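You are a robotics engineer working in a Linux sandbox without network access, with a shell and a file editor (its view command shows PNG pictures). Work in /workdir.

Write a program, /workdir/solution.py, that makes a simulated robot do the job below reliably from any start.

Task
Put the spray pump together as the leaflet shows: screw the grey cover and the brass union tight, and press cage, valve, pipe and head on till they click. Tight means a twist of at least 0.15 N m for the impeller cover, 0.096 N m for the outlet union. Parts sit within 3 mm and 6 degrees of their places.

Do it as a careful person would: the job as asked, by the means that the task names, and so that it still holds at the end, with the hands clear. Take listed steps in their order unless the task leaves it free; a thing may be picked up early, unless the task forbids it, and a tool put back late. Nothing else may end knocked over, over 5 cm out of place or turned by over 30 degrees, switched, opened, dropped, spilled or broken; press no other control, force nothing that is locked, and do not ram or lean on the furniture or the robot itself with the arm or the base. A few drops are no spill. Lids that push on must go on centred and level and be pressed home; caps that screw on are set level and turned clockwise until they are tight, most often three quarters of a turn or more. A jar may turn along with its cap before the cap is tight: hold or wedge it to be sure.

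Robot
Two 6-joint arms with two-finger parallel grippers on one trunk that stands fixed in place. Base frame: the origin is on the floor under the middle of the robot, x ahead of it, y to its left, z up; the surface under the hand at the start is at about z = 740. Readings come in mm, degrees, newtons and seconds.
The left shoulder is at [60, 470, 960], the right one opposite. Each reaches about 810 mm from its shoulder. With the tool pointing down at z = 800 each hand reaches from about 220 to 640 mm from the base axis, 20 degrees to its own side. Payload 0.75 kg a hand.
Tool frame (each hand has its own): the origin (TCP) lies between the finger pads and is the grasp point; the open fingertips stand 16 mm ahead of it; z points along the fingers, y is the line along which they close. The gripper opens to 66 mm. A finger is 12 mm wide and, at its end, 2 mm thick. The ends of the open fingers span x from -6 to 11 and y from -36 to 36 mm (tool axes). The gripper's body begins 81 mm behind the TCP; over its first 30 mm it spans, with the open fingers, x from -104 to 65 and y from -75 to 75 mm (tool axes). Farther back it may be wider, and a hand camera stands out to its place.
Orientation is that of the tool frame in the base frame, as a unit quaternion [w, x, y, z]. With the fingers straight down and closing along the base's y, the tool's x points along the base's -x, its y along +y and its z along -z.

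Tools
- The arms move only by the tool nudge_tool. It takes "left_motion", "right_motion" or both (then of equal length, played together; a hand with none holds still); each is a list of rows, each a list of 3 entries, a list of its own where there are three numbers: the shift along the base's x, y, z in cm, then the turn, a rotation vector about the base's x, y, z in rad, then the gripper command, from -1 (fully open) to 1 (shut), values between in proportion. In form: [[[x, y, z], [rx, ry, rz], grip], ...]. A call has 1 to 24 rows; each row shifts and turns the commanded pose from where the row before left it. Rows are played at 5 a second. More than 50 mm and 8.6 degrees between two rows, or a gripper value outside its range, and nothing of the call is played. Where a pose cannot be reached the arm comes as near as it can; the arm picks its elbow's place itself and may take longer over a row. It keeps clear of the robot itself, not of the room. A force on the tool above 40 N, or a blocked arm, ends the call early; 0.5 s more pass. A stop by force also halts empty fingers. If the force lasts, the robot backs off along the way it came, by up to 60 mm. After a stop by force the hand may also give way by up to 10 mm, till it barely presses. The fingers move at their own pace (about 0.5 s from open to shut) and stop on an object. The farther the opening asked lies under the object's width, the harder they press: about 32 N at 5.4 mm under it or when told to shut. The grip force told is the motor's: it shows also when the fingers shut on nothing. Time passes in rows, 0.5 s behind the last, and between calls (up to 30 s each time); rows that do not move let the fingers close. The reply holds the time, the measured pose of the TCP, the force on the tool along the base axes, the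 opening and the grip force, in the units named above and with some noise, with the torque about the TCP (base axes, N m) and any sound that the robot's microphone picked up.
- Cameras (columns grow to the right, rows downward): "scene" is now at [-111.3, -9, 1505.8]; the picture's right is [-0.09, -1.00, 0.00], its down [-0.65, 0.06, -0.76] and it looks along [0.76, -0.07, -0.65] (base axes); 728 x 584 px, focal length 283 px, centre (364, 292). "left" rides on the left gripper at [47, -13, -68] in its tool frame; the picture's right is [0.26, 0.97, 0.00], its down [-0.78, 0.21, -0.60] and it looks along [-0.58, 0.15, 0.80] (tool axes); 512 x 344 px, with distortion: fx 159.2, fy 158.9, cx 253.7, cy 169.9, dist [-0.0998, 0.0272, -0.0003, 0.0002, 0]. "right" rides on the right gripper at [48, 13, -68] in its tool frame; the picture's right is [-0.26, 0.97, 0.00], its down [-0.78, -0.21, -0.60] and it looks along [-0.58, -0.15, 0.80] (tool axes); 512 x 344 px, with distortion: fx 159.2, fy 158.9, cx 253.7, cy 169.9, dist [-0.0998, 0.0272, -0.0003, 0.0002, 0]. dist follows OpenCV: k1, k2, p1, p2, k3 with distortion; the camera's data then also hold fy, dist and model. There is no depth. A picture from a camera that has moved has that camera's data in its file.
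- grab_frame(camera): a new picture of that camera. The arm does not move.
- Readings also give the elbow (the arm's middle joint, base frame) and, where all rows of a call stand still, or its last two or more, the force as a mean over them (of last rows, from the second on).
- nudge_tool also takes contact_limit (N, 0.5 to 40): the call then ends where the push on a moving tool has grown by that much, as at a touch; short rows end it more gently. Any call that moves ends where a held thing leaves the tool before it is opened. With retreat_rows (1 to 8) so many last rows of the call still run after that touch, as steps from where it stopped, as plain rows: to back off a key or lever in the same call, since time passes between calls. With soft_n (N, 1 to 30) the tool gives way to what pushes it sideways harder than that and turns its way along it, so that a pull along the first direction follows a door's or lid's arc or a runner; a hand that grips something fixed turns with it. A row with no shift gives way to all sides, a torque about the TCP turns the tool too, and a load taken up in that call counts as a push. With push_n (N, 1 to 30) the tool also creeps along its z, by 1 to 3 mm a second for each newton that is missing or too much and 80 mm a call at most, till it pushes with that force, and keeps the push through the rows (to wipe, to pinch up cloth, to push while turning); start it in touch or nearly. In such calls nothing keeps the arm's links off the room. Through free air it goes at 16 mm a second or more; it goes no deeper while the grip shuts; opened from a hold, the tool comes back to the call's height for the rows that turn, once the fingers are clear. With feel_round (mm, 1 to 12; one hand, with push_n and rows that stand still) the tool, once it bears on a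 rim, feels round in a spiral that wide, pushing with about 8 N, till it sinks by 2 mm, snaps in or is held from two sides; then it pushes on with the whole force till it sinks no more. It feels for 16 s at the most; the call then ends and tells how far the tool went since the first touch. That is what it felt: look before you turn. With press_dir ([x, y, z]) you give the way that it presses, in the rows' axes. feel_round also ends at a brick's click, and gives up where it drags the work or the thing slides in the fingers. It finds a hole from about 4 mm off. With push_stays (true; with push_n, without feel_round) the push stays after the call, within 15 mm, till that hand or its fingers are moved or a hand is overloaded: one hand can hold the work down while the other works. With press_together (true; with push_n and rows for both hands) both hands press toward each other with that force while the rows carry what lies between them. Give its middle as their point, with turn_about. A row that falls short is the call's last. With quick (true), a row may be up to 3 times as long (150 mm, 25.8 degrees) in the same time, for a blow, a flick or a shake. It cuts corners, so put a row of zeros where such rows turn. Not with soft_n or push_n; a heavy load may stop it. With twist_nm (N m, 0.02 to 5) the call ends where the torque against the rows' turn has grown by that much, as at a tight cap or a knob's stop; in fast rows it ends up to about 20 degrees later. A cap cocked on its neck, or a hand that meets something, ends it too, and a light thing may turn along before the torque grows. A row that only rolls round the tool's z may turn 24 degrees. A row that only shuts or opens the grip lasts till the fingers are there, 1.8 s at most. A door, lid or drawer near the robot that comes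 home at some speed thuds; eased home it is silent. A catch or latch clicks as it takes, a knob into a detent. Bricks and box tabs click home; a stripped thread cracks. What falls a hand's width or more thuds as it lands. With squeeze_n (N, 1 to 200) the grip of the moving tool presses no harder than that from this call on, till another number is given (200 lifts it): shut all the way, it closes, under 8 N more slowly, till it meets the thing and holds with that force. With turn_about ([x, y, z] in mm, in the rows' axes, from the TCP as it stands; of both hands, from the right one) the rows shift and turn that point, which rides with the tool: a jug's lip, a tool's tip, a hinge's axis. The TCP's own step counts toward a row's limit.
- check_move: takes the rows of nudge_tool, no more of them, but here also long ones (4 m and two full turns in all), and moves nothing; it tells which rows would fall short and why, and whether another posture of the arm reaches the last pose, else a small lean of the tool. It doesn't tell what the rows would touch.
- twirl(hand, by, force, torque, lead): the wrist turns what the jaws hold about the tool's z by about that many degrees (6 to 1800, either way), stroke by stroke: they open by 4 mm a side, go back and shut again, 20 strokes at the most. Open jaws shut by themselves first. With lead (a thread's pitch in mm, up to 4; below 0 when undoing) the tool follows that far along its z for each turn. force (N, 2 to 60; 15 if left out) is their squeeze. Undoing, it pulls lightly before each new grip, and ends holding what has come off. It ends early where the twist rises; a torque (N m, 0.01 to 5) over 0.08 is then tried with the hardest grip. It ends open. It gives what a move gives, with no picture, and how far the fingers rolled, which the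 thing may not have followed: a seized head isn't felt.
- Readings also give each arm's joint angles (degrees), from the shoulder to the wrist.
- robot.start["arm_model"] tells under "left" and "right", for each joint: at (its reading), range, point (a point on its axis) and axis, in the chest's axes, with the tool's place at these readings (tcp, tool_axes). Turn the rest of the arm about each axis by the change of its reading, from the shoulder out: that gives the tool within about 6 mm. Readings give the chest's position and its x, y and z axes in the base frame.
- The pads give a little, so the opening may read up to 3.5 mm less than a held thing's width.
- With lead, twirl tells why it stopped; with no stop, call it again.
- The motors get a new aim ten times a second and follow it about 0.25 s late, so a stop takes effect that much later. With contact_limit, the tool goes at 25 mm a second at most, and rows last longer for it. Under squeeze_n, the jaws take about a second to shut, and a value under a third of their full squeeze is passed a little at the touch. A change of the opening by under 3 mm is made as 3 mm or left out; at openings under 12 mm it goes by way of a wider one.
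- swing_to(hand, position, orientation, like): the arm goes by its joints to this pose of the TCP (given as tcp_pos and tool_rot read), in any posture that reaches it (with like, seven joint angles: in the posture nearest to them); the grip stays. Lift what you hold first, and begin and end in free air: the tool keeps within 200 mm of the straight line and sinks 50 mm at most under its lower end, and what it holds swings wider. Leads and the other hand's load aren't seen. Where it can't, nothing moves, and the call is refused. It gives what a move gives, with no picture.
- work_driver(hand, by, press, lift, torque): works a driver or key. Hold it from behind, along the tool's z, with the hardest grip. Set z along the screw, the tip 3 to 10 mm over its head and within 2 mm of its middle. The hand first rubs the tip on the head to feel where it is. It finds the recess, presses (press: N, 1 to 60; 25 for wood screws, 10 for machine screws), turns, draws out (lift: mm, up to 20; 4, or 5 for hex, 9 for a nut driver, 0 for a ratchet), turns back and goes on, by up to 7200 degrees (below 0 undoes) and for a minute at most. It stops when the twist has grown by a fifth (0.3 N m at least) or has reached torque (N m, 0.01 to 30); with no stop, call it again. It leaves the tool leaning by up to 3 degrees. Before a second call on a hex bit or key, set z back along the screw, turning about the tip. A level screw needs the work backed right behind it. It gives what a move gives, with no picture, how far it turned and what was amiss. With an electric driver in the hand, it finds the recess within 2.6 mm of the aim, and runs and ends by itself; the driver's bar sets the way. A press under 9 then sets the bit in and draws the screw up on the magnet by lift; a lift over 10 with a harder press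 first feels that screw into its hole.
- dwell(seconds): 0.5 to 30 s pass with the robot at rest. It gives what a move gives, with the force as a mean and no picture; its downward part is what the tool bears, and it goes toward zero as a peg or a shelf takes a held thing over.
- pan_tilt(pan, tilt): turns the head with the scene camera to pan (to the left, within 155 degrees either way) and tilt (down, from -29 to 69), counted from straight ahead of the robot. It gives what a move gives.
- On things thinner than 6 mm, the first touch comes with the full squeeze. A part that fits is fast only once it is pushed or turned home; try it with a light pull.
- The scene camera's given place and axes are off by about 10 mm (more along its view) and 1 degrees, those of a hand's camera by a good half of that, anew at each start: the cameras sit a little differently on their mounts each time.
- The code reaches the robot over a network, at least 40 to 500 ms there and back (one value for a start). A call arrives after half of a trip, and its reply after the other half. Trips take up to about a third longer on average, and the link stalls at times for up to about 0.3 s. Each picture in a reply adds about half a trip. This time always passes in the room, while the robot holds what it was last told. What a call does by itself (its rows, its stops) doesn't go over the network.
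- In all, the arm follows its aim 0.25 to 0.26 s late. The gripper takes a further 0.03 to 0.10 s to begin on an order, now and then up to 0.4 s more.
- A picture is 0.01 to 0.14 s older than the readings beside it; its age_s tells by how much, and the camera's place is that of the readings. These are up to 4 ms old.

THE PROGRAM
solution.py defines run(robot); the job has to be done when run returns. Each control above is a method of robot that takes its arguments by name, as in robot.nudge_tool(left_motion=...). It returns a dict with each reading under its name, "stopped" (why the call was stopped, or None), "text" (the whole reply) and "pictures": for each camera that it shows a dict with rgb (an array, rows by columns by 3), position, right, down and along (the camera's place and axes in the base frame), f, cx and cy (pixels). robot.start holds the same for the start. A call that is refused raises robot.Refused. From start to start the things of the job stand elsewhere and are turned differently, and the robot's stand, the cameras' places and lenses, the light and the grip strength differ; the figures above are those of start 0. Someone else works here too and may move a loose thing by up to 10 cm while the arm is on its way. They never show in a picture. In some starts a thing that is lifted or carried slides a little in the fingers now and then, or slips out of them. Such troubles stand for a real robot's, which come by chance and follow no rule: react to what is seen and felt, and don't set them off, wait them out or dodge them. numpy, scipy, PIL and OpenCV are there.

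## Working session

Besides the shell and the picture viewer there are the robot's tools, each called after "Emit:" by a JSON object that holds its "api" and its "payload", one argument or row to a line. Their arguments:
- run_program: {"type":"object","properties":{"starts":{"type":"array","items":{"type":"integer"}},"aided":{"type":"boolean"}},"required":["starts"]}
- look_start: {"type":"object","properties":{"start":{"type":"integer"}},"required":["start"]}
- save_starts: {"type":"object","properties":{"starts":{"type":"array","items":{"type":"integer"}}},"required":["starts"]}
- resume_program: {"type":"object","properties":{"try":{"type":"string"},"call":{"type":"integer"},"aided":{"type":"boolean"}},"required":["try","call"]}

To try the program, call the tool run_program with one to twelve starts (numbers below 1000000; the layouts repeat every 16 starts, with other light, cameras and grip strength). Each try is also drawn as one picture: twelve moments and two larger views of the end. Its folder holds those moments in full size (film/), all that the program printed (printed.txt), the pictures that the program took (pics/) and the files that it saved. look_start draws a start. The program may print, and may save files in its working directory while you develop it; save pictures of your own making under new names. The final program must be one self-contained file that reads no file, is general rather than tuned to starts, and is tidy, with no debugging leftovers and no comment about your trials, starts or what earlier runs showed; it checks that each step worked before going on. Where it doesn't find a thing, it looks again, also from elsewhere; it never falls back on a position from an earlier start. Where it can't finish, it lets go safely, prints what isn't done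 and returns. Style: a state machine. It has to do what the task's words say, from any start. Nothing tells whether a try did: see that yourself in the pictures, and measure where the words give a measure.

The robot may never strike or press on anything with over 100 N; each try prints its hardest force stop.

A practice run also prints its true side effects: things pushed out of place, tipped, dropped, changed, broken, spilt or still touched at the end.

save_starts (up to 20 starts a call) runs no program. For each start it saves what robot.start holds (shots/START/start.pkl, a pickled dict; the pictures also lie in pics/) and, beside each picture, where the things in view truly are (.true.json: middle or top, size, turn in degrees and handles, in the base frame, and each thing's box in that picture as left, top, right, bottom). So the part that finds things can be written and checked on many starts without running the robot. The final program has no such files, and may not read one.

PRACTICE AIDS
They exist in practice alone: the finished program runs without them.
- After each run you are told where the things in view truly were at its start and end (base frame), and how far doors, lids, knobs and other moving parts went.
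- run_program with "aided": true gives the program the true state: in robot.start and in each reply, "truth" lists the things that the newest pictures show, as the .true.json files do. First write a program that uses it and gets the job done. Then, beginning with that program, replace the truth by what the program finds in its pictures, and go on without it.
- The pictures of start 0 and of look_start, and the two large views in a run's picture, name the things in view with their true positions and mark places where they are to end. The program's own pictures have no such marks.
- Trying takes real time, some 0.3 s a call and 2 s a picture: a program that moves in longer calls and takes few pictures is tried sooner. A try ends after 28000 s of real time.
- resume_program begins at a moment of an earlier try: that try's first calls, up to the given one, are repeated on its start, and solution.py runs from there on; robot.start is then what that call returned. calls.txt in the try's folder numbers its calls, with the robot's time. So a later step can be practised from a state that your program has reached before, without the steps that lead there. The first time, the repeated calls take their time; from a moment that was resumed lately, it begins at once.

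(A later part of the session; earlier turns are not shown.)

```bash
cd /workdir; cat src/a_base.py src/b_arm.py
```

```text
"""Assembles the spray pump as its leaflet shows, with two arms and their hand cameras.

Lengths are in mm and angles in degrees unless said otherwise. A pose is a 4 x 4 matrix.
"""
import functools
import itertools
import math
import re
from collections import namedtuple

import cv2
import numpy as np
from scipy.spatial.transform import Rotation

TABLE, BOARD, BOSS = 740.0, 749.0, 761.0
WORK_AREA = np.array([[185.0, -580.0], [765.0, 480.0]])
UP = np.array([0.0, 0.0, 1.0])


# ------------------------------------------------------------------ geometry

def unit(v):
    v = np.asarray(v, float)
    return v / (np.linalg.norm(v, axis=-1, keepdims=True) + 1e-12)


def norm(v):
    return float(np.linalg.norm(v))


def rot_y(angle):
    c, s = math.cos(math.radians(angle)), math.sin(math.radians(angle))
    return np.array([[c, 0, s], [0, 1, 0], [-s, 0, c]])


def rot_z(angle):
    c, s = math.cos(math.radians(angle)), math.sin(math.radians(angle))
    return np.array([[c, -s, 0], [s, c, 0], [0, 0, 1]])


def from_rotvec(v):
    return cv2.Rodrigues(np.array(v, float))[0]


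def to_rotvec(R):
    return Rotation.from_matrix(R).as_rotvec()


def pose(R=np.eye(3), p=(0, 0, 0)):
    T = np.eye(4)
    T[:3, :3], T[:3, 3] = R, p
    return T


def inverse(T):
    return pose(T[:3, :3].T, -T[:3, :3].T @ T[:3, 3])


def apply(T, points):
    return np.asarray(points, float) @ T[:3, :3].T + T[:3, 3]


def shifted(T, by):
    return pose(T[:3, :3], T[:3, 3] + by)


def from_twist(x):
    """The pose of a shift (mm) and a rotation vector (rad)."""
    return pose(from_rotvec(x[3:]), x[:3])


def to_twist(T):
    return np.r_[T[:3, 3], to_rotvec(T[:3, :3])]


def angle_between(a, b):
    return math.degrees(math.acos(np.clip(unit(a) @ unit(b), -1, 1)))


def heading_of(v):
    return math.degrees(math.atan2(v[1], v[0]))


def wrap(angle):
    return (angle + 180) % 360 - 180


def turn_onto(a, b):
    """The least rotation that takes direction a to direction b."""
    axis = np.cross(a, b)
    if norm(axis) < 1e-9:
        axis = np.cross(a, [0.6, 0.8, 0.1])
    return from_rotvec(unit(axis) * math.radians(angle_between(a, b)))


def tool_axes(heading, lean=0.0, roll=0.0):
    """Fingers down, leaning towards the heading; without roll the hand camera is behind them."""
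    return rot_z(heading) @ rot_y(180 - lean) @ rot_z(roll)


# ------------------------------------------------------------------ arms

UPPER_ARM, FOREARM, HAND, ELBOW_CRANK = 305.9, 300.0, 199.7, 11.31
JOINT_LOW = np.array([-170, -60, 20, -165, 8, -170.0])
JOINT_HIGH = np.array([170, 68, 165, 165, 122, 170.0])
JOINT_STIFFNESS = np.array([2.6, 5.0, 2.8, 1.0, 0.9, 1.0])
JOINT_SLACK = np.array([0.25, 0.6, 0.4, 0.15, 0.12, 0.2])
FULL_GAP, TIPS = 66.0, 16.6
CAMERA_PLACE = np.array([47.5, 12.7, -67.8])
CAMERA_AXES = np.array([[-0.256, 0.9667, 0.0], [-0.7754, -0.205, -0.5972], [-0.5773, -0.153, 0.802]]).T


class Trouble(Exception):
    """A step did not go as it should; the state machine decides what follows."""


class Arm:
    """One arm. Its joints read a little wrong (offset) and trail their aim by friction (slack)."""

    def __init__(self, robot, side, readings):
        self.robot, self.side, self.readings = robot, side, readings
        self.sign = 1 if side == "right" else -1
        self.shoulder = np.array(robot.start["arm_model"][side]["point"][1]) + robot.start["chest position"]
        mirror = np.diag([1, self.sign, 1])
        axes = Rotation.from_matrix(mirror @ CAMERA_AXES @ np.diag([self.sign, 1, 1])).as_matrix()
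        self.told_mount = pose(axes, mirror @ CAMERA_PLACE)
        self.mount = self.told_mount.copy()
        self.offset = np.zeros(6)
        self.way, self.clicked = np.ones(6), False
        self.update(readings)
        self.command, self.droop = self.q_read, np.zeros(6)
        self.opening = FULL_GAP

    # kinematics

    def chain(self, q):
        """The elbow's place, the forearm's frame at the wrist and the tool's pose."""
        base = rot_z(q[0])
        elbow = self.shoulder + (base @ rot_y(q[1] + ELBOW_CRANK))[:, 2] * UPPER_ARM
        fore = base @ rot_y(q[1] + q[2])
        wrist = elbow + fore[:, 2] * FOREARM
        R = fore @ rot_z(q[3]) @ rot_y(q[4]) @ rot_z(q[5])
        return elbow, pose(fore, wrist), pose(R, wrist + R[:, 2] * HAND)

    def forward(self, q):
        return self.chain(q)[2]

    def solve(self, T):
        """The joint angles for a tool pose, or None beyond the arm's length."""
        w = T[:3, 3] - T[:3, 2] * HAND - self.shoulder
        d = norm(w)
        if not 60 < d < UPPER_ARM + FOREARM - 0.01:
            return None
        bend = math.degrees(math.acos((d * d - UPPER_ARM ** 2 - FOREARM ** 2) / (2 * UPPER_ARM * FOREARM)))
        rise = math.degrees(math.acos(w[2] / d) - math.acos((d * d + UPPER_ARM ** 2 - FOREARM ** 2) / (2 * d * UPPER_ARM)))
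        M = (rot_z(heading_of(w)) @ rot_y(rise + bend)).T @ T[:3, :3]
        return np.array([heading_of(w), rise - ELBOW_CRANK, bend + ELBOW_CRANK, heading_of(M[:, 2]),
                         angle_between(M[:, 2], UP), heading_of([-M[2, 0], M[2, 1]])])

    def joints_for(self, T, margin=0.0):
        """The joint angles for a tool pose if they lie within the joints' ranges, else None."""
        q = self.solve(T)
        if q is not None and (JOINT_LOW + margin <= q - self.offset).all() and (q - self.offset <= JOINT_HIGH - margin).all():
            return q
        return None

    def jacobian(self, q):
        """Tool shift (m) and turn (rad) for each radian of each joint, in the base frame."""
        T = self.forward(q)
        columns = []
        for step in np.eye(6) * 0.01:
            U = self.forward(q + step)
            columns.append(np.r_[(U[:3, 3] - T[:3, 3]) / 1000, to_rotvec(U[:3, :3] @ T[:3, :3].T)])
        return np.array(columns).T / math.radians(0.01)

    def bearing(self, p):
        return heading_of(np.asarray(p)[:2] - self.shoulder[:2])

    # readings

    def read(self, name):
        return self.readings[f"{self.side}_{name}"]

    def listen(self, reply):
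        self.clicked |= re.search(r"heard:.*(snap|click)", reply["text"]) is not None

    def update(self, reply):
        self.readings.update(reply)
        self.listen(reply)
        w, x, y, z = self.read("tool_rot")
        self.q_read = np.delete(self.read("joint angles"), 2) * [self.sign, 1, 1, self.sign, 1, self.sign]
        self.note(pose(Rotation.from_quat([x, y, z, w]).as_matrix(), self.read("tcp_pos")))

    def note(self, T):
        """A tool pose that was read tells the joints more finely than their own readings do."""
        q = self.solve(T)
        if q is not None and np.abs(q - self.q_read).max() < 5:
            self.q_read = q

    @property
    def q(self):
        return self.q_read + self.offset

    @property
    def pose(self):
        return self.forward(self.q)

    @property
    def camera(self):
        return self.pose @ self.mount

    @property
    def lead(self):
        return self.command - self.droop - self.q_read

    @lead.setter
    def lead(self, lead):
        self.droop = self.command - self.q_read - lead

    @property
    def gap(self):
        return self.read("finger_gap")

    @property
    def push(self):
        return self.read("wrist_force")[2]

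    # motion

    def play(self, aims, **options):
        """Sends joint aims as rows and returns why they were stopped, if they were."""
        for first in range(0, len(aims), 24):
            commands = [self.command] + [q - self.offset + self.droop for q in aims[first:first + 24]]
            poses = [self.forward(q) for q in commands]
            grip = 1 - 2 * self.opening / FULL_GAP
            rows = [[((b[:3, 3] - a[:3, 3]) / 10).tolist(), to_rotvec(b[:3, :3] @ a[:3, :3].T).tolist(), grip]
                    for a, b in zip(poses, poses[1:])]
            reply = self.robot.nudge_tool(**{f"{self.side}_motion": rows}, **options)
            self.update(reply)
            self.command = commands[-1]
            if reply["stopped"] or "out of reach" in reply["text"]:
                self.relax()
                return reply["stopped"] or "out of reach"
        return None

    def relax(self):
        """Makes the measured pose the commanded one, so that the command is known again."""
        self.command, self.droop = self.q_read, np.zeros(6)
        T = self.forward(self.command)
        x, y, z, w = Rotation.from_matrix(T[:3, :3]).as_quat()
        self.update(self.robot.swing_to(hand=self.side, position=T[:3, 3].tolist(), orientation=[w, x, y, z],
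                                      like=self.read("joint angles")))

    def follow(self, path, rest=1, **options):
        """Goes through joint angles in free air, each aimed ahead by the slack that friction leaves."""
        if np.abs(self.lead).max() > 3:
            self.relax()
        reached, lead = self.q, self.lead
        way, travel, aims = np.zeros(6), np.zeros(6), []
        for q in path:
            step = np.where(np.abs(q - reached) > 0.15, q - reached, 0)
            travel = np.where(step * way < 0, 0, travel) + np.abs(step)
            way = np.where(step != 0, np.sign(step), way)
            reached = reached + step
            lead = np.where(step != 0, way * JOINT_SLACK, lead)
            aims.append(q + lead)
        stopped = self.play(aims + aims[-1:] * rest, **options)
        self.way = np.where(way == 0, self.way, way)
        if not stopped:
            self.lead = np.where(travel > 1, way * JOINT_SLACK, np.clip(self.lead, -JOINT_SLACK - 0.3, JOINT_SLACK + 0.3))
        return stopped

    def inch(self, T, upright=0.6):
        """A short move. The big joints stick and slip, so they rest where a slight tilt of the tool will do."""
        start, here, lead = self.q, self.pose, self.lead
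        weights = np.array([3, 3, upright, 1.5, 1.5, 1.5])
        A = self.jacobian(start) * (weights * np.repeat([math.radians(1000), 1], 3))[:, None]
        b = np.r_[T[:3, 3] - here[:3, 3], np.degrees(to_rotvec(T[:3, :3] @ here[:3, :3].T))] * weights
        choices = []
        for big in ([], [0], [1], [2], [0, 1], [0, 2], [1, 2], [0, 1, 2]):
            change, used = np.zeros(6), big + [3, 4, 5]
            change[used] = np.linalg.solve(A[:, used].T @ A[:, used] + 0.2 * np.eye(len(used)), A[:, used].T @ b)
            turned = change * self.way < 0
            cost = norm(A @ change - b) ** 2 + sum((1, 1, 2)[j] + (1, 8, 4)[j] * turned[j] for j in big)
            choices.append((cost, change, turned))
        _, change, turned = min(choices, key=lambda choice: choice[0])
        self.way = np.where(turned, -self.way, self.way)
        backlash = np.minimum(np.abs(change[3:]), 0.2)
        lead = np.where(turned, np.r_[self.way[:3] * JOINT_SLACK[:3] * 0.7, lead[3:] + self.way[3:] * backlash], lead)
        rows = max(1, math.ceil(norm(T[:3, 3] - here[:3, 3]) / 2))
        return self.play([start + lead + 0.85 * change * min(1, (k + 1) / rows) for k in range(rows + 1)])

    def line_path(self, T, step=20.0, turn=5.0, start=None):
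        start = self.pose if start is None else start
        shift, spin = T[:3, 3] - start[:3, 3], to_rotvec(T[:3, :3] @ start[:3, :3].T)
        n = max(1, math.ceil(norm(shift) / step), math.ceil(math.degrees(norm(spin)) / turn))
        path = [self.joints_for(pose(from_rotvec(spin * t) @ start[:3, :3], start[:3, 3] + shift * t), margin=-4)
                for t in np.arange(1, n + 1) / n]
        if any(q is None for q in path):
            raise Trouble("a pose is out of reach")
        return path

    def joint_path(self, q, start=None, step=30.0, turn=6.0):
        start = self.q if start is None else start
        probes = [self.forward(start + (q - start) * t) for t in np.linspace(0, 1, 9)]
        moves = np.array([to_twist(inverse(a) @ b) for a, b in zip(probes, probes[1:])])
        rows = max(np.linalg.norm(moves[:, :3], axis=1).max() / step, np.degrees(np.linalg.norm(moves[:, 3:], axis=1).max()) / turn)
        n = max(1, math.ceil(8 * rows))
        return [start + (q - start) * t for t in np.arange(1, n + 1) / n]

    def open_to(self, opening, rows=2, **options):
        self.opening = min(max(opening, 0.0), FULL_GAP)
        return self.play([self.q + self.lead] * rows, **options)

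    def roll(self, by, step=22.0, rest=1, **options):
        rows = max(1, math.ceil(abs(by) / step))
        return self.play([self.q + self.lead + [0, 0, 0, 0, 0, by * min(1, (k + 1) / rows)] for k in range(rows + rest)], **options)

    def press(self, force, at, rows=2):
        """Moves the joints' aims until their torques have a point that rides with the tool bear down with this force."""
        wanted = np.r_[force * UP, np.cross(at - self.pose[:3, 3], force * UP) / 1000]
        missing = self.jacobian(self.q).T @ (np.r_[self.read("wrist_force"), self.read("moment")] - wanted)
        change = missing / JOINT_STIFFNESS * [1, 1, 1, 1, 1, 0]
        self.way = np.where(np.abs(change) > 0.2, np.sign(change), self.way)
        return self.play([self.q + self.lead + change * min(1, (k + 1) / rows) for k in range(rows + 2)])
```

```bash
cd /workdir; cat src/f_plan.py
```

```text
# ------------------------------------------------------------------ the pump as the leaflet shows it

# Where a part is taken, and its width there. The rubber seal stays round if it is taken by its wall, at that radius,
# and foam if the fingers only close to a set opening. Some grips only serve to turn a part over. The body is taken by
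# its neck, or by the cover once that is on.
Grip = namedtuple("Grip", "height width x wall opening seats", defaults=[0.0, 0.0, 0.0, True])
GRIPS = {"body": [Grip(60.5, 38.4, x=NECK), Grip(63.5, 52.2, x=NECK)],
         "impeller": [Grip(43, 8.4), Grip(10, 15.4, seats=False)],
         "seal": [Grip(4.8, 5.6, wall=22.6)],
         "cover": [Grip(28, 17.4)],
         "blue ring": [Grip(8.5, 41.4, opening=38.7)],
         "white ring": [Grip(7.5, 42, opening=38.7)],
         "cage": [Grip(22, 49.6)],
         "union": [Grip(16, 25)],
         "valve": [Grip(20, 21.2)],
         "pipe": [Grip(44, 17)],
         "head": [Grip(25.5, 37.8), Grip(8, 15.6, seats=False)]}

# The steps in their order. A part goes on the body's axis at x, led by the part that it is "on". Its foot enters its
# seat at one height, stops by itself at the next and is home at the last. Fingertips can press on its shoulder.
Seat = namedtuple("Seat", "x on entry stop home fixing shoulder")
Shoulder = namedtuple("Shoulder", "height opening")
SEATS = {"impeller": Seat(NECK, "body", 38.5, 16, 16, None, Shoulder(31, 15)),
         "seal": Seat(NECK, "body", 62.7, 52.2, 52.2, None, Shoulder(3, 44)),
         "cover": Seat(NECK, "body", 62.7, 60, 55.5, "screw", None),
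         "blue ring": Seat(NECK, "cover", 95, 68, 68, None, Shoulder(13, 27)),
         "white ring": Seat(NECK, "cover", 95, 81.5, 81.5, None, Shoulder(11.3, 27)),
         "cage": Seat(NECK, "cover", 93, 69, 68, "click", Shoulder(31, 20)),
         "union": Seat(OUTLET, "body", 55, 53, 47, "screw", None),
         "valve": Seat(OUTLET, "union", 81, 78, 69, "click", Shoulder(28.4, 13)),
         "pipe": Seat(OUTLET, "valve", 109, 98, 97, "click", Shoulder(56, 12)),
         "head": Seat(OUTLET, "pipe", 165, 163, 153, "click", Shoulder(30, 16))}

# Where the fingertips go to turn a part, its width there, its turn till it is home, the push (N) that keeps the body
# from turning along, and the twist (N m) to end with, which leaves a margin for the wrist's own friction.
Thread = namedtuple("Thread", "height width turn push twist")
THREADS = {"cover": Thread(3.5, 52.2, 725, 15, 0.42), "union": Thread(13.5, 25, 1075, 10, 0.3)}

# For setting a part down to take it anew: the tilt at which it is let go and the one at which it then rests.
LANDINGS = {"impeller": [(74, 74)], "seal": [(0, 0), (45, 0)], "cover": [(0, 0), (45, 0)], "blue ring": [(0, 0), (45, 0)],
            "white ring": [(0, 0), (45, 0)], "cage": [(0, 0), (25, 0), (90, 90)], "union": [(90, 90)],
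            "valve": [(0, 0), (12, 0), (90, 90)], "pipe": [(90, 90)], "head": [(0, 0), (65, 62), (84, 62)]}

# Where both arms reach the pump well: the place of the body's neck, and the body's heading.
BENCH, BENCH_HEADING = np.array([305.0, 22.0, TABLE]), -85


# ------------------------------------------------------------------ planning

PAD = np.array([3.0, 0.0, 12.0])
SIGHT = unit([-0.3, 0.0, 1.0])
CLEARANCE, RELEASE = 16.0, 9.0
TOOL_TURNS = [(slant, tool_axes(spin, slant)) for slant in range(-170, 190, 10) for spin in range(0, 360, 15)]

# A way to take a part: the slant is the tool's angle to the part's axis. Unless it is direct, the part is set down again.
Hold = namedtuple("Hold", "cost arm grip slant tool direct", defaults=[True])
Setting = namedtuple("Setting", "cost tool")
NO_SETTING = Setting(math.inf, None)


def cheapest(options):
    return sorted(options, key=lambda option: option[0])


def grip_point(arm, grip):
    """Where the axis of a held part passes the pads, in the tool's frame. The seal lies to the camera's side."""
    return PAD + [0, arm.sign * grip.wall, 0]


class Planner:
    """Chooses poses and ways that the arms can reach without touching anything."""

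    def __init__(self, world):
        self.world = world

    def obstacles(self, arm, *but):
        carried = (arm, self.world.held(arm) or arm)
        return [part for part in self.world.known() if part.holder not in carried and part not in but]

    def room(self, points, parts, floor=TABLE):
        """The least distance of points from the table, the wall, the robot's base plate and the given parts."""
        least = min((points[:, 2] - floor).min(), (points[:, 1] + 590).min(),
                    np.maximum(points[:, 0] - 200, points[:, 2] - 840).min())
        for part in parts:
            if np.linalg.norm(points - part.middle, axis=1).min() < part.height / 2 + (95 if part.name == "body" else 50):
                least = min(least, part.distance(points, part.pose))
        return min(least, Solid.HALO - 1)

    def hand_room(self, T, gap, parts, floor=TABLE):
        """The room that the fingers and, with a wider margin, the hand's body have at a pose."""
        fingers, body = hand_points(round(min(gap, FULL_GAP)))
        return min(self.room(apply(T, fingers), parts, floor), self.room(apply(T, body), parts, floor) - 6)

    def strain(self, arm, T):
        """How ill a tool pose suits the arm: infinite beyond its reach, and high where the leaflet may stand."""
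        q = arm.joints_for(T, margin=3)
        if q is None:
            return math.inf
        near_limit = np.maximum(0, 15 - np.minimum(q - JOINT_LOW, JOINT_HIGH - q)).sum()
        too_far = (apply(T, hand_points(FULL_GAP)[1]) @ [1, 0, -0.36]).max() + 0.36 * TABLE - 680
        return (max(0, 70 - q[2]) ** 2 / 100 + near_limit / 3 + abs(q[3]) / 60 + abs(q[5]) / 120 + max(0, 30 - q[4]) / 4
                + max(0, too_far) / 2)

    def way(self, arm, T):
        """Joint angles along a way to a pose, over whatever stands between."""
        goal, load, parts = arm.joints_for(T, margin=-2), self.world.held(arm), self.obstacles(arm)
        if goal is None:
            raise Trouble("a pose is out of reach")
        points = np.vstack([*hand_points(round(max(arm.gap, arm.opening))), *([apply(load.local, load.rims)] if load else [])])

        def room_at(q):
            return self.room(apply(arm.forward(q), points), parts, TABLE + 25)

        def raised(q, by):
            above = arm.joints_for(shifted(arm.forward(q), by * UP))
            return q - [0, by / 9, 0, 0, 0, 0] if above is None else above

        at_ends, ways = [room_at(arm.q), room_at(goal)], []
        for first, last in ((0, 0), (40, 0), (0, 40), (40, 40), (90, 40), (40, 90), (90, 90), (150, 150), (220, 220)):
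            corners = [arm.q, raised(arm.q, first), raised(goal, last), goal]
            path = [q for a, b in zip(corners, corners[1:]) if norm(b - a) > 0.01 for q in arm.joint_path(b, a)] or [goal]
            wanted = np.minimum(20, np.minimum(at_ends[0] - 1 + 4 * np.arange(len(path)), at_ends[1] - 1 + 4 * np.arange(len(path))[::-1]))
            ways.append(((wanted - [room_at(q) for q in path]).max(), path))
            if ways[-1][0] <= 0:
                break
        return cheapest(ways)[0][1]

    def views(self, arm, target, distance, count, slope=0):
        """Tool poses, with their costs, from which the hand camera has a point in clear sight from sides that differ."""
        found, chosen = [], []
        for turn, lean, roll in itertools.product((-40, 0, 40), (-15, 0, 15, 30, 45), (-70, 0, 70)):
            R = tool_axes(arm.bearing(target) + turn, lean, roll)
            T = pose(R, target - R @ (SIGHT * distance + arm.mount[:3, 3]))
            cost = self.strain(arm, T) + abs(angle_between(R @ SIGHT, -UP) - slope) / 15
            if cost < math.inf and self.hand_room(T, FULL_GAP, self.obstacles(arm), TABLE + 25) > 12:
                found.append(Setting(cost, T))
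        for _ in range(min(count, len(found))):
            chosen.append(min(found, key=lambda view: view.cost + sum(
                max(0, 40 - angle_between(view.tool[:3, :3] @ SIGHT, other.tool[:3, :3] @ SIGHT)) / 5 for other in chosen)))
        return chosen

    def holds(self, arm, part, at, failed=()):
        """The best way to take a part that is at a pose, for each grip and slant. Ways that failed are shunned."""
        tilt, others, best = angle_between(at[:3, 2], UP), self.obstacles(arm, part), {}
        frame = at[:3, :3] if part.name == "body" else turn_onto(UP, at[:3, 2]) @ rot_z(heading_of(at[:3, 2]) if tilt > 5 else 0)
        floor = min(apply(at, part.rims)[:, 2].min(), BOARD)
        grips = [GRIPS["body"][self.world.parts["cover"].done]] if part.name == "body" else GRIPS[part.name]
        for grip, (index, (slant, R)) in itertools.product(grips, enumerate(TOOL_TURNS)):
            R, key = frame @ R, (grip, index if part.name == "body" else slant)
            if abs(R[2, 1]) > 0.35 or R[2, 2] > -0.45 or (grip.wall and abs(slant) > 40):
                continue
            T = pose(R, apply(at, [grip.x, 0, grip.height]) - R @ grip_point(arm, grip))
            fingers = hand_points(round(grip.width) + 2)[0]
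            sunk = max(0, floor + 1 - apply(T, fingers)[:, 2].min())
            T = shifted(T, sunk * UP)
            before = shifted(T, 22 * unit(UP - R[:, 2]))
            cost = max(self.strain(arm, T), self.strain(arm, shifted(T, 35 * UP))) + 12 * abs(R[2, 1]) + sunk
            cost += sum(8 * math.exp(-np.degrees(norm(to_rotvec(R @ U[:3, :3].T))) / 40) for U in failed)
            if part.name == "body":
                cost += 6 * abs(R[:, 0] @ at[:3, 0]) + (slant / 11) ** 2
            cost += bool(grip.wall) * abs(slant) * 0.7
            if sunk > 5 or cost >= best.get(key, NO_SETTING).cost or part.distance(apply(T, fingers), at) < 0:
                continue
            room = min(self.hand_room(U, grip.width + CLEARANCE, others, floor - 8) for U in (T, before))
            cost += max(0, 8 - room) + 3 * max(0, -room) + max(0, BOSS + 7 - apply(T, hand_points(FULL_GAP)[1])[:, 2].min()) / 2
            if room > -4 and self.hand_room(T, grip.width, [], floor) > 0 and cost < best.get(key, NO_SETTING).cost:
                best[key] = Hold(cost, arm, grip, slant, T)
        return list(best.values())

    def setting(self, arm, part, local, width, at):
        """The best tool pose that brings a part, held at local, to a pose; a round part may be spun about its axis."""
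        options, best, others = [], NO_SETTING, self.obstacles(arm, part)
        for spin in (0,) if part.name == "body" else range(0, 360, 10):
            T = at @ pose(rot_z(spin)) @ inverse(local)
            if T[2, 2] < -0.2:
                options.append(Setting(max(self.strain(arm, T), self.strain(arm, shifted(T, 45 * UP))), T))
        for cost, T in cheapest(options):
            if cost >= best.cost:
                break
            room = self.hand_room(T, width + RELEASE, others, TABLE - 1)
            if room > 0 and cost + max(0, 4 - room) < best.cost:
                best = Setting(cost + max(0, 4 - room), T)
        return best

    def seating(self, arm, part, local, grip):
        """The best tool pose for letting a part go at its seat. One that is not fixed may drop the last bit."""
        seat, best, width = SEATS[part.name], NO_SETTING, grip.width
        if grip.wall:
            return self.setting(arm, part, local, width, pose(p=self.world.body.point(seat.entry + 6, seat.x)))
        for drop in (0,) if seat.fixing else (1, 4, 7, 11, 15):
            height = (seat.stop if seat.fixing == "screw" else seat.home) + drop
            if drop / 2 < best.cost and height < seat.entry - 1:
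                cost, T = self.setting(arm, part, local, width, pose(p=self.world.body.point(height, seat.x)))
                best = cheapest([best, Setting(cost + drop / 2, T)])[0]
        return best

    def peep(self, arm, T, point):
        """A tool pose near the given one from which the held part and the fingers do not hide a point."""
        ray = unit(PAD - arm.mount[:3, 3])
        clear = T[:3, :3] @ unit(np.cross([0, 1, 0], ray))
        for lift in (0, 15, 30):
            lacking = 26 - (point - apply(T, PAD) - lift * UP) @ clear
            U = shifted(T, lift * UP - unit(clear * [1, 1, 0]) * np.clip(lacking, 0, 45))
            if self.strain(arm, U) < math.inf and self.hand_room(U, arm.gap, self.obstacles(arm)) > 10:
                return U
        return T

    def spare_spot(self, arm, part):
        """A free place on the table that an arm reaches well."""
        others = self.obstacles(arm, part)
        spots = [np.array([x, -arm.sign * y, TABLE]) for x in (330, 360, 390) for y in range(150, 400, 30)]
        return min(spots, key=lambda spot: norm(spot[:2] - [380, -arm.sign * 220]) + sum(
            3 * max(0, (150 if other.name == "body" else 100) - norm((other.middle - spot)[:2])) for other in others))

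    def landings(self, arm, part):
        """Poses at which a part may be set down, each with the cost of going on from there."""
        if part.name == "body":
            turns = [(off, rot_z(BENCH_HEADING + off)) for off in range(-180, 180, 10)]
            return [Setting(abs(off) / 4 + 15 * (abs(off) > 20), pose(R, BENCH - R[:, 0] * NECK)) for off, R in turns]
        spot, found = self.spare_spot(arm, part), []

        def lying(tilt, heading):
            R = rot_z(heading) @ rot_y(tilt)
            return pose(R, spot - R[:, 2] * [1, 1, 0] * part.height / 2 - UP * (part.rims @ R[2]).min())

        for tilt, rest in LANDINGS[part.name]:
            for heading in range(0, 360, 30) if tilt else (0,):
                onward = [hold.cost + self.slant_cost(part, hold) for hold in self.holds(arm, part, lying(rest, heading))]
                found.append(Setting(12 + min(onward, default=math.inf) + abs(tilt - rest) / 5, lying(tilt, heading)))
        return found

    @staticmethod
    def slant_cost(part, hold):
        """A slanted tool sees the seat less well, and presses less well."""
        if abs(hold.slant) > 70 or not hold.grip.seats:
            return math.inf
        presses = SEATS[part.name].fixing == "click"
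        return (hold.slant / (12 if hold.slant > 0 else 14)) ** 2 + presses * max(0, abs(hold.slant) - 30) * 0.7

    def choose(self, part, failed):
        """How to take a part: so that it can go to its seat, or else so that it can be set down more handily."""
        holds = cheapest(hold for arm in self.world.arms for hold in self.holds(arm, part, part.pose, failed))
        best = Hold(math.inf, None, None, None, None)
        for hold in [] if part.name == "body" else cheapest(hold._replace(cost=hold.cost + self.slant_cost(part, hold)) for hold in holds):
            if hold.cost < best.cost:
                cost = hold.cost + self.seating(hold.arm, part, inverse(hold.tool) @ part.pose, hold.grip).cost
                best = cheapest([best, hold._replace(cost=cost)])[0]
        for arm in self.world.arms:
            own = [hold for hold in holds if hold.arm is arm]
            for onward, at in cheapest(self.landings(arm, part)) if own and own[0].cost + 14 < best.cost else ():
                for hold in itertools.takewhile(lambda hold: hold.cost + onward < best.cost, own):
                    cost = hold.cost + onward + self.setting(arm, part, inverse(hold.tool) @ part.pose, hold.grip.width, at).cost
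                    best = cheapest([best, hold._replace(cost=cost, direct=False)])[0]
        if best.arm is None:
            raise Trouble("there is no way to take it")
        return best

    def laying(self, arm, part, width):
        """The best tool pose for setting the held part down; failing that, it keeps its attitude."""
        spot, best = self.spare_spot(arm, part), NO_SETTING
        for onward, at in cheapest(self.landings(arm, part)):
            if onward < best.cost:
                cost, T = self.setting(arm, part, part.local, width, at)
                best = cheapest([best, Setting(onward + cost, T)])[0]
        if best.tool is None:
            turn = rot_z(arm.bearing(spot) - arm.bearing(part.middle))
            return pose(turn, spot - turn @ part.middle) @ arm.pose
        return best.tool

    def from_above(self, arm, part, point, gap):
        """The best turn of a tool that points straight down at a point, with one finger on a tilted part's high side."""
        options = [pose(tool_axes(heading), point + TIPS * UP) for heading in range(0, 360, 15)]
        others = self.obstacles(arm, part)
        return min(options, key=lambda T: self.strain(arm, T) + max(0, 8 - self.hand_room(T, gap, others))
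                   + 40 * abs(T[:3, 0] @ part.axis))[:3, :3]
```

```bash
cd /workdir; cat src/g_skills.py
```

```text
# ------------------------------------------------------------------ skills

class Hands:
    """Moves that are steered by what the hand cameras see and the joints feel."""

    def __init__(self, robot):
        self.world = World(robot)
        self.plan = Planner(self.world)
        self.body, self.busy, self.last_seen = self.world.body, set(self.world.arms), []

    # getting about

    def move(self, arm, path):
        """Follows a path. It goes on after a stop for a load that only slid in the fingers."""
        for _ in range(3):
            stopped = arm.follow(path)
            if not stopped:
                return
            if "left the tool" not in stopped or arm.gap < 2:
                break
            path = path[min(np.argmin([norm(q - arm.q) for q in path]) + 1, len(path) - 1):]
            path = arm.joint_path(path[0]) + path[1:]
        raise Trouble(f"the {arm.side} arm was stopped ({stopped})")

    def travel(self, arm, T):
        """Takes an arm to a pose, once the other is out of its way."""
        for other in self.busy - {arm}:
            self.park(other)
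        self.busy.add(arm)
        self.move(arm, self.plan.way(arm, T))

    def park(self, arm):
        arm.opening = FULL_GAP
        self.move(arm, self.plan.way(arm, pose(tool_axes(arm.sign * 15), [400, -arm.sign * 400, 950])))
        self.busy.discard(arm)

    def withdraw(self, arm, by=40, back=1.0):
        """Draws the hand up and back; where no straight way is within reach, the shoulder lifts it."""
        try:
            path = arm.line_path(shifted(arm.pose, by * unit(1.5 * UP - back * arm.pose[:3, 2])), step=6)
        except Trouble:
            path = arm.joint_path(np.clip(arm.q - [0, by / 8, 0, 0, 0, 0], JOINT_LOW, JOINT_HIGH), step=8)
        self.move(arm, path)

    def steer(self, arm, goal, within, *parts, tries=3):
        """Looks and corrects until the tool is at the pose that goal() gives. Returns the parts that were seen."""
        seen, floor = set(), -math.inf

        def aim():
            return shifted(goal(), max(0, floor - goal()[2, 3]) * UP)

        def is_there(factor):
            return norm((arm.pose[:3, 3] - aim()[:3, 3]) * [1, 1, 0.3]) < within * factor

        for _ in range(tries):
            seen.update(self.look(arm, *parts))
            if is_there(1):
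                break
            for _ in range(4):
                if arm.push > 6:
                    arm.press(0, apply(arm.pose, PAD))
                    floor = arm.pose[2, 3] + 1
                if arm.inch(aim()) or is_there(0.8):
                    break
        return seen

    def approach(self, arm, T, step=5.0, within=1.3):
        """Closes in on a pose in short steps that keep to the line. Returns whether a touch ended it."""
        back = unit(arm.pose[:3, 3] - T[:3, 3])
        back, stalls = UP if back[2] > 0.9 or norm(arm.pose[:3, 3] - T[:3, 3]) < 8 else back, 0

        def left():
            return (arm.pose[:3, 3] - T[:3, 3]) @ back

        for _ in range(40):
            before = left()
            if before < 1:
                break
            stride = min(step, max(2, before / 2))
            stopped = arm.inch(shifted(T, back * (before - stride)), upright=1.5)
            stalls = stalls + 1 if before - left() < 0.3 * stride else 0
            if stopped or arm.push > 9 or (stalls > 1 and arm.push > 4):
                return True
            for _ in range(2):
                on_line = shifted(T, back * left())
                if norm(arm.pose[:3, 3] - on_line[:3, 3]) > within:
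                    arm.inch(on_line)
        return False

    # looking

    def look(self, arm, *first, hunt=False):
        """Takes a picture and returns the parts that it shows where they are believed to be."""
        picture, eye = self.world.snap(arm), arm.camera[:3, 3]
        near = [part for part in self.world.known() if part not in first and norm(part.middle - eye) < 330]
        near.sort(key=lambda part: norm(part.middle - eye))
        self.last_seen = seen = []
        for part in [*first, *near]:
            doubted = part in first and not part.rides
            if part.found and (self.world.see(arm, picture, part, doubted)
                               or doubted and self.world.refind(arm, picture, part, *self.mishaps(arm, part))):
                seen.append(part)
        if hunt:
            self.world.hunt(arm, picture, seen)
        return seen

    def mishaps(self, arm, part):
        """Poses that a part may have got into unnoticed, and the spreads in mm and degrees about each."""
        if part is self.body and part.holder is None:
            neck = pose(p=[NECK, 0, 0])
            return [part.pose @ neck @ pose(rot_z(turn)) @ inverse(neck) for turn in range(-60, 41, 10)], [7, 7, 1], 5
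        if part.holder is arm:
            pad = arm.pose @ pose(p=PAD)
            return [pad @ pose(rot_y(swing)) @ inverse(pad) @ part.pose for swing in (0, -15, 15, -32, 32, -50, 50)], 3.5, 7
        if part.holder is self.body:
            seat = SEATS[part.name]
            upright = [pose(p=[seat.x, 0, height]) for height in {seat.home, seat.stop, seat.entry}]
            askew = [pose(rot_z(heading) @ rot_y(18), [seat.x, 0, seat.entry - 2]) for heading in range(0, 360, 60)]
            return [self.body.pose @ T for T in upright + askew * (not part.fastened)], 2.5, 6
        return [part.pose], 5, 6

    def scan(self, point, distance, count, slope=0):
        """Brings the camera that suits best to views of a point, one after the other, and yields its arm."""
        choices = [(arm, self.plan.views(arm, point, distance, count, slope)) for arm in self.world.arms]
        choices = [(np.mean([view.cost for view in views]) + norm(point - arm.shoulder) / 100 - 2 * (arm in self.busy), arm, views)
                   for arm, views in choices if views]
        for _, arm, views in cheapest(choices)[:1]:
            for view in views:
                arm.opening = FULL_GAP
                self.travel(arm, view.tool)
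                yield arm

    def find(self, part, point, distance, count):
        """Looks about a point until a missing part is found."""
        for arm in self.scan(point, distance, count):
            self.look(arm, hunt=True)
            if part.found:
                break
        return part.found

    def confirm(self, part):
        """Whether a part is to be seen about where it is believed to be."""
        return any(part in self.look(arm, part) for arm in self.scan(part.middle, 200, 2))

    def inspect(self, part):
        """Looks from the side at a part that was left on the body. Returns whether it was seen there."""
        sightings = 0
        for arm in self.scan(part.point(part.height * 0.7), 150, 3, slope=20 if part.name == "impeller" else 50):
            sightings += part in self.look(arm, self.body, part)
            if sightings == 2:
                break
        return sightings > 0

    # taking and letting go

    def take(self, part, hold):
        """Closes the fingers on a part. The tool's pose follows the part's estimate on the way."""
        arm, grip, axis = hold.arm, hold.grip, part.axis
        offset = hold.tool[:3, 3] - part.point(grip.height, grip.x)

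        def goal(back=0.0):
            turn = turn_onto(axis, part.axis)
            T = pose(turn @ hold.tool[:3, :3], part.point(grip.height, grip.x) + turn @ offset)
            return shifted(T, back * unit(UP - T[:3, 2]))

        arm.opening = min(grip.width + CLEARANCE, FULL_GAP)
        self.travel(arm, goal(45))
        seen = set(self.look(arm, part))
        self.move(arm, arm.line_path(goal(22), step=8))
        if part not in seen | self.steer(arm, lambda: goal(22), 2.0, part, tries=2):
            raise Trouble("it is no longer where it was")
        short = 10 if grip.wall else 0
        if self.approach(arm, goal(short)) and norm(arm.pose[:3, 3] - goal(short)[:3, 3]) > 9:
            raise Trouble("something is in the fingers' way")
        self.steer(arm, lambda: goal(short), 1.3, part, tries=2)
        if grip.wall:
            self.approach(arm, shifted(goal(), -4 * UP), step=3)
        if arm.push > 6 or grip.wall:
            arm.press(4 if grip.wall else 2, apply(arm.pose, PAD))
        arm.open_to(grip.opening, rows=4)
        self.world.loosen(part, [2, 2, 0.7], 4)
        self.world.hand_over(part, arm)
        self.world.assume(part, np.array([grip.x, 0, grip.height]), np.eye(3)[1], grip_point(arm, grip)[1], 1 if grip.wall else 0.5)
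        self.world.assume(part, None, np.eye(3)[1], 0, 1 / part.height)
        for other in self.world.known():
            if other.holder is None:
                self.world.loosen(other, [0.7, 0.7, 0], 0.5)
        self.look(arm, part)

    def check_hold(self, arm, grip, *others):
        """Makes sure that the part is still in the hand, and sees how it sits there."""
        part = self.world.held(arm)
        if arm.gap < max(1.5, 0.8 * grip.width - 4):
            raise Trouble("it is not in the hand")
        self.world.loosen(part, 0.7, 2)
        seen = self.look(arm, part, *others)
        is_felt = not grip.opening and arm.gap < grip.width + 3
        is_seen = part in seen and norm(apply(part.local, [grip.x, 0, grip.height]) - grip_point(arm, grip)) < 13
        if not (is_felt or is_seen):
            raise Trouble("it is not to be seen in the hand")
        return seen

    def let_go(self, arm, holder=None):
        part = self.world.held(arm)
        self.world.hand_over(part, holder)
        arm.open_to(arm.gap + RELEASE + 1, rows=3)
        self.world.loosen(part, [2, 2, 3], 4)
        self.withdraw(arm)

    def set_down(self, arm, grip):
        """Sets the held part down on the table, where and how it suits best."""
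        part = self.world.held(arm)
        T = self.plan.laying(arm, part, grip.width)

        def goal(above):
            return shifted(T, (TABLE + above - apply(T @ part.local, part.rims)[:, 2].min()) * UP)

        self.travel(arm, goal(45))
        self.check_hold(arm, grip)
        self.move(arm, arm.line_path(goal(10), step=6))
        self.approach(arm, goal(-1), step=3, within=4)
        self.let_go(arm)

    # fitting

    def station(self, part):
        """The point of a part's seat at the height of the body's foot, in line with the part that leads it."""
        seat = SEATS[part.name]
        point = self.body.point(0, seat.x)
        if seat.on != "body":
            leader = self.world.parts[seat.on]
            point[:2] = leader.point(leader.height)[:2]
        return point

    def standing(self, part):
        """How far a part's foot is off its seat's axis, and how high it is."""
        foot = part.pose[:3, 3] - self.station(part)
        return norm(foot[:2]), foot[2]

    def insert(self, arm, grip):
        """Lowers the held part into its seat, as far as it goes by itself."""
        part = self.world.held(arm)
        seat = SEATS[part.name]
        T = self.plan.seating(arm, part, part.local, grip).tool
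        if T is None:
            raise Trouble("it sits badly in the hand")
        last = (T @ part.local)[2, 3] - self.station(part)[2]
        marks = [self.body] + [self.world.parts[seat.on]] * (seat.on != "body")
        top = max(seat.entry, self.body.height, marks[-1].point(marks[-1].height)[2] - TABLE)
        outward = unit(T[:3, 1] * [1, 1, 0]) * arm.sign * bool(grip.wall)
        axis = unit(UP + 0.09 * outward)

        def goal(height, aside=np.zeros(3)):
            R = turn_onto(T[:3, :3] @ part.local[:3, 2], axis) @ T[:3, :3]
            return pose(R, self.station(part) + aside + height * UP - R @ part.local[:3, 3])

        self.travel(arm, self.plan.peep(arm, goal(top + 28), self.station(part) + top * UP))
        if self.body not in self.check_hold(arm, grip, *marks):
            raise Trouble("the body is not to be seen")
        self.move(arm, arm.line_path(goal(top + 20), step=10))
        self.move(arm, arm.line_path(goal(top + 9), step=6))
        self.steer(arm, lambda: goal(top + 7), 1.5, part, *marks, tries=2)
        inside = seat.entry - 6.5 if grip.wall else max(seat.stop - 1, seat.entry - 4.5)
        for aside in [np.zeros(3)] * 2 + [1.3 * rot_z(heading)[:, 0] for heading in (0, 180, 90, 270)]:
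            above = seat.entry + (4 if grip.wall else 2.5), aside + 1.3 * outward
            self.approach(arm, goal(*above), step=4)
            self.steer(arm, lambda: goal(*above), 0.7, part, *marks)
            if grip.wall:
                # The seal's far side dips behind the neck first; drawing the seal back then centres it.
                self.approach(arm, goal(seat.entry - 1.5, above[1]), step=2, within=0.8)
                arm.inch(goal(seat.entry - 2, aside - 1.5 * outward))
            touched = self.approach(arm, goal(inside, aside - 0.5 * outward), step=2, within=2 if grip.wall else 0.8)
            self.world.loosen(self.body, [0.5, 0.5, 0], 0.5)
            self.check_hold(arm, grip, *marks)
            off, height = self.standing(part)
            is_low = height < seat.entry - 2 or (seat.stop > seat.entry - 4 and height < seat.entry + 1)
            if is_low and off < 2.5 and part.tilt < 12:
                break
            if touched:
                arm.press(0, part.middle)
            self.move(arm, arm.line_path(goal(seat.entry + 8), step=4))
        else:
            raise Trouble("it does not go in")
        if grip.wall:
            arm.press(0, apply(arm.pose, PAD))
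        elif not touched:
            self.approach(arm, goal(max(last, seat.stop - 1)), step=4, within=2)

    def bear_down(self, arm, force, point):
        for _ in range(3):
            if arm.push < force - 3:
                arm.press(force, point)

    def press(self, arm, point, forces, travel):
        """Presses harder and harder at a point that rides with the tool, until something clicks or gives too far."""
        own, start = apply(inverse(arm.pose), point), point
        for force in forces:
            if arm.clicked or start[2] - point[2] > travel + 4 or norm((start - point)[:2]) > 7:
                break
            stopped = arm.press(force, point)
            point = apply(arm.pose, own)
            if stopped:
                break
        arm.press(0, point)

    def reach_down(self, arm, part, height, opening, roll=None):
        """Brings the open fingertips straight down to a height on a part that stands on the body; gives that goal."""
        R = self.plan.from_above(arm, part, part.point(height), opening)
        if roll is not None:
            R = R @ rot_z(roll - arm.solve(pose(R, part.point(height) + TIPS * UP))[5])

        def goal(above=0.0):
            return pose(R, part.point(height) + (TIPS + above) * UP)

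        clear = part.height - height
        arm.opening = opening
        self.travel(arm, goal(clear + 30))
        self.look(arm, self.body, part)
        self.move(arm, arm.line_path(goal(clear + 8), step=6))
        self.steer(arm, lambda: goal(clear + 6), 1.0, self.body, part)
        self.approach(arm, goal(), step=4)
        return goal

    def nearest_arm(self, point):
        return min(self.world.arms, key=lambda arm: norm(point - arm.shoulder))

    def push_down(self, part, forces):
        """Presses a part down with the fingertips on its shoulder. Returns whether it clicked."""
        seat, arm = SEATS[part.name], self.nearest_arm(part.middle)
        arm.clicked = False
        self.reach_down(arm, part, seat.shoulder.height - 1, seat.shoulder.opening)
        self.press(arm, arm.pose[:3, 3] - TIPS * UP, forces, self.standing(part)[1] - seat.home + 2)
        self.world.loosen(part, [1, 1, 4], 3)
        self.withdraw(arm)
        return arm.clicked

    def screw(self, part, limit):
        """Turns a part in strokes: clockwise until it is tight, or back for a limit below 0. Returns the turn and the twist."""
        thread, seat, arm = THREADS[part.name], SEATS[part.name], self.nearest_arm(part.middle)
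        opening, wound = min(thread.width * 1.2 + 4, FULL_GAP), -math.copysign(160, limit)
        goal = self.reach_down(arm, part, thread.height, opening, roll=wound)
        turned = twist = 0.0
        for _ in range(12):
            arm.roll(wound - arm.q[5])
            self.steer(arm, goal, 1.0, self.body, part)
            arm.open_to(0)
            if abs(arm.gap - thread.width) > 4:
                arm.open_to(opening)
                raise Trouble("the fingers do not close on it")
            start = arm.q[5]
            for _ in range(3):
                self.bear_down(arm, thread.push, part.middle)
                if limit < 0:
                    arm.roll(np.clip(limit - turned - arm.q[5] + start, -100, 0), 8)
                elif arm.roll(100, 5, twist_nm=0.16) or arm.read("moment")[2] > 0.22:
                    twist = self.tighten(arm, part, thread.twist)
                    break
            stroke = arm.q[5] - start
            turned += stroke
            arm.press(0, part.middle)
            arm.open_to(opening)
            height = np.clip(part.local[2, 3] - stroke / thread.turn * (seat.stop - seat.home), seat.home, seat.stop)
            part.local = shifted(part.local, (height - part.local[2, 3]) * UP)
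            self.world.loosen(part, [0.3, 0.3, 1], 1)
            self.world.loosen(self.body, [2, 2, 0], 2.5)
            if twist >= thread.twist or abs(turned) > abs(limit) - 20:
                break
        self.withdraw(arm)
        return turned, twist

    def tighten(self, arm, part, wanted):
        """Turns on slowly while the body is pressed to the table, and returns the twist that was reached."""
        self.bear_down(arm, 20, part.middle)
        twists = [0.0]
        while min(twists[-2:]) < wanted and max(twists) < wanted + 0.08 and len(twists) < 14 and arm.q_read[5] < 168:
            arm.roll(0.7 + (twists[-1] < wanted) * (2 * (wanted - twists[-1]) + 0.2 * len(twists)), 2)
            twists.append(arm.read("moment")[2])
        return max(twists)
```

```bash
cd /workdir; cat src/h_job.py
```

```text
# ------------------------------------------------------------------ the job

SURVEY = [(560, -280), (560, -80), (560, 100), (560, 270)]
OUTSKIRTS = [(x, y) for x in (250, 440, 650) for y in (-450, -270, -90, 90, 270, 420)]
FIRM_PUSHES = (6, 10, 14, 18, 22, 26, 30, 34, 37)
MOST_ROUNDS, MOST_BODY_MOVES, MOST_SECONDS = 16, 9, 9000


class Job:
    """The state machine. Each state is a method that returns the next state, or None at the end."""

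    def __init__(self, robot):
        self.robot, self.hands = robot, Hands(robot)
        self.world, self.plan, self.body = self.hands.world, self.hands.plan, self.hands.body
        self.steps = [self.body] + [self.world.parts[name] for name in SEATS]
        self.part, self.hold, self.failed_holds = self.body, None, []
        self.rounds = self.pushes = self.turned = self.body_moves = 0

    def run(self):
        state = self.prepare
        while state is not None:
            try:
                state = state()
            except (Trouble, self.robot.Refused, ValueError, cv2.error) as trouble:
                print(f"{self.part.name}: {trouble}")
                self.rounds += 1
                state = None if state == self.finish else self.finish if self.rounds > MOST_ROUNDS + 3 else self.recover
        left = [part.name for part in self.steps[1:] if not part.done]
        print("Not done: " + ", ".join(left) if left else "The pump is put together.")

    def prepare(self):
        """Parks the arms and finds how their cameras sit."""
        for arm in self.world.arms:
            arm.relax()
            self.hands.park(arm)
            sightings = 0
            for opening in (66, 42, 54, 30):
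                if sightings < 2:
                    arm.open_to(opening, rows=3)
                    sightings += self.world.see_fingers(arm)
        return self.survey

    def survey(self):
        """Looks over the table for all the parts."""
        for x, y in SURVEY:
            for arm in self.hands.scan(np.array([x, y, BOARD]), 235, 2):
                self.hands.look(arm, hunt=True)
        return self.next_step

    def next_step(self):
        self.part = next((part for part in self.steps if not part.done), None)
        if self.part is None:
            self.part = self.body
            return self.finish
        self.failed_holds, self.rounds, self.pushes, self.turned = [], 0, 0, 0
        return self.locate if self.part is self.body else self.check_base

    def locate(self):
        """Finds the part afresh: where it was left or last seen, where it was glimpsed, and then all over the table."""
        part = self.part
        self.rounds += 1
        if self.rounds > MOST_ROUNDS or self.world.arms[0].readings["time"] > MOST_SECONDS:
            return self.finish
        if part.holder is self.body:
            self.expect_at_seat(part)
            if self.hands.inspect(part):
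                return self.assess
            self.world.forget(part)
            raise Trouble("it is not to be seen at its seat")
        if self.search(part):
            return self.assess
        if part is self.body or part.local is None or self.hands.standing(part)[0] > 40:
            return self.finish
        self.expect_at_seat(part)
        return self.accept if part.fastened else self.locate

    def search(self, part):
        """Follows each lead to a part with close views. Wide views give new leads, the nearest places first."""
        last = np.array([*SURVEY[1], BOARD]) if part.local is None else part.middle
        leads, followed = [] if part.local is None else [last], []
        for count, place in enumerate([last[:2], *sorted(SURVEY + OUTSKIRTS, key=lambda place: norm(last[:2] - place)), None]):
            for lead in leads:
                if part.found or all(norm(lead - other) > 30 for other in followed):
                    followed.append(lead)
                    self.world.forget(part)
                    if self.hands.find(part, np.minimum(lead, [9e9, 9e9, TABLE + 30]), 230 if part is self.body else 165, 3):
                        return True
            for other in self.world.known() if count == 1 else ():
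                if other.holder is None and other is not self.body:
                    self.world.forget(other)
            if place is not None:
                self.hands.find(part, np.array([*place, BOARD]), 235, 2)
            guesses = sorted(part.guesses, key=lambda guess: -guess.merit)[:2]
            leads = [part.middle] if part.found else [apply(guess.pose, UP * part.height / 2) for guess in guesses]
        return False

    def body_needs_moving(self):
        """Whether the body stands badly for the arms, while it can be taken without harm to what is on it."""
        parts = self.world.parts
        astray = norm(self.body.point(0, NECK) - BENCH) > 35 or abs(wrap(heading_of(self.body.pose[:3, 0]) - BENCH_HEADING)) > 32
        unsettled = any(part.holder is self.body and not part.done for part in parts.values())
        return astray and not unsettled and not parts["pipe"].done and self.body_moves < MOST_BODY_MOVES

    def assess(self):
        """Decides from the part's place what it still needs."""
        part = self.part
        if part is self.body:
            return self.fetch if self.body_needs_moving() else self.accept
        seat = SEATS[part.name]
        off, height = self.hands.standing(part)
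        if off > (9 if part.fastened else 4.5) or part.tilt > 14 or not seat.home - 6 < height < seat.entry + 2:
            part.fastened = False
            return self.fetch
        if part.holder is None:
            self.world.hand_over(part, self.body)
        if (part.fastened and height < seat.home + 6) or (seat.fixing is None and height < seat.home + 2.5):
            return self.accept
        if seat.fixing == "screw":
            return self.screw
        return self.push if self.pushes < 2 else self.fetch

    def accept(self):
        part = self.part
        part.done = True
        if part is not self.body:
            seat = SEATS[part.name]
            spread = doubt([0.5, 0.5, 0.7], 1.0 if seat.fixing == "click" else 0.4)
            self.world.put(part, self.body.pose @ pose(p=[seat.x, 0, seat.home]), spread, self.body)
        return self.next_step

    def fetch(self):
        """Takes the part and lifts it clear."""
        part, self.pushes, self.turned = self.part, 0, 0
        self.body_moves += part is self.body
        self.world.hand_over(part, None)
        self.hold = hold = self.plan.choose(part, self.failed_holds)
        self.failed_holds.append(hold.tool[:3, :3])
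        self.hands.take(part, hold)
        self.hands.withdraw(hold.arm, 55 if part is self.body else 40, back=0)
        self.hands.check_hold(hold.arm, hold.grip)
        self.failed_holds.pop()
        return self.insert if hold.direct else self.set_down

    def set_down(self):
        self.hands.set_down(self.hold.arm, self.hold.grip)
        return self.locate

    def insert(self):
        """Brings the part into its seat. One that clicks is pressed home before it is let go."""
        part, arm, seat = self.part, self.hold.arm, SEATS[self.part.name]
        arm.clicked = False
        self.hands.insert(arm, self.hold.grip)
        if seat.fixing:
            self.hands.press(arm, part.middle, FIRM_PUSHES if seat.fixing == "click" else (6,), seat.stop - seat.home + 3)
            self.world.loosen(self.body, [1.5, 1.5, 0], 1.5)
        part.fastened = seat.fixing == "click" and arm.clicked
        self.hands.let_go(arm, self.body)
        return self.locate

    def expect_at_seat(self, part):
        seat = SEATS[part.name]
        height = seat.home if part.fastened else seat.stop
        self.world.put(part, pose(p=self.hands.station(part) + height * UP), doubt([1, 1, 2.5], 3), self.body)

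    def screw(self):
        """Screws the part down. It is tight if the twist comes at the thread's end; sooner, it is cocked."""
        part, thread = self.part, THREADS[self.part.name]
        turned, twist = self.hands.screw(part, max(300, thread.turn + 600 - self.turned))
        self.turned += turned
        print(f"{part.name}: turned by {self.turned:.0f} degrees to a twist of {twist:.2f} N m")
        part.fastened = twist >= thread.twist and self.turned > thread.turn / 2
        return self.locate if part.fastened else self.unscrew

    def unscrew(self):
        self.hands.screw(self.part, -min(self.turned, THREADS[self.part.name].turn) - 120)
        return self.fetch

    def push(self):
        """Presses on a part that stands too high or has not clicked."""
        clicks = SEATS[self.part.name].fixing == "click"
        self.pushes += 1
        if self.hands.push_down(self.part, FIRM_PUSHES + (44,) * (self.pushes - 1) if clicks else (4, 7)) and clicks:
            self.part.fastened = True
        return self.locate

    def recover(self):
        """Frees the hands after trouble: a part that is still held is set down."""
        part = self.part
        for arm in self.world.arms:
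            if part.holder is arm:
                self.failed_holds.append(self.hold.tool[:3, :3])
                try:
                    self.hands.withdraw(arm, 35, back=0)
                    self.hands.check_hold(arm, self.hold.grip)
                    self.hands.set_down(arm, self.hold.grip)
                except Trouble:
                    self.world.forget(part)
                    if part is not self.body and self.hands.standing(part)[0] < 40:
                        self.expect_at_seat(part)
            if arm in self.hands.busy and arm.pose[2, 3] < TABLE + 200:
                arm.open_to(max(arm.opening, arm.gap + RELEASE))
                self.hands.withdraw(arm)
        self.hands.last_seen = []
        return self.locate if part is self.body else self.check_base

    def check_base(self):
        """Makes sure of the body's place and, after trouble, that the part on which the next one goes is still there."""
        if not (self.body in self.hands.last_seen or self.hands.confirm(self.body) or self.search(self.body)):
            return self.finish
        leader = self.world.parts[SEATS[self.part.name].on]
        self.body.done = not self.body_needs_moving()
        if self.rounds and leader.name in ("valve", "pipe") and not self.hands.inspect(leader):
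            leader.done = False
        return self.locate if leader.done and self.body.done else self.next_step

    def finish(self):
        for arm in self.world.arms:
            if self.world.held(arm) is not None:
                self.hands.let_go(arm)
            self.hands.park(arm)


def run(robot):
    Job(robot).run()
```

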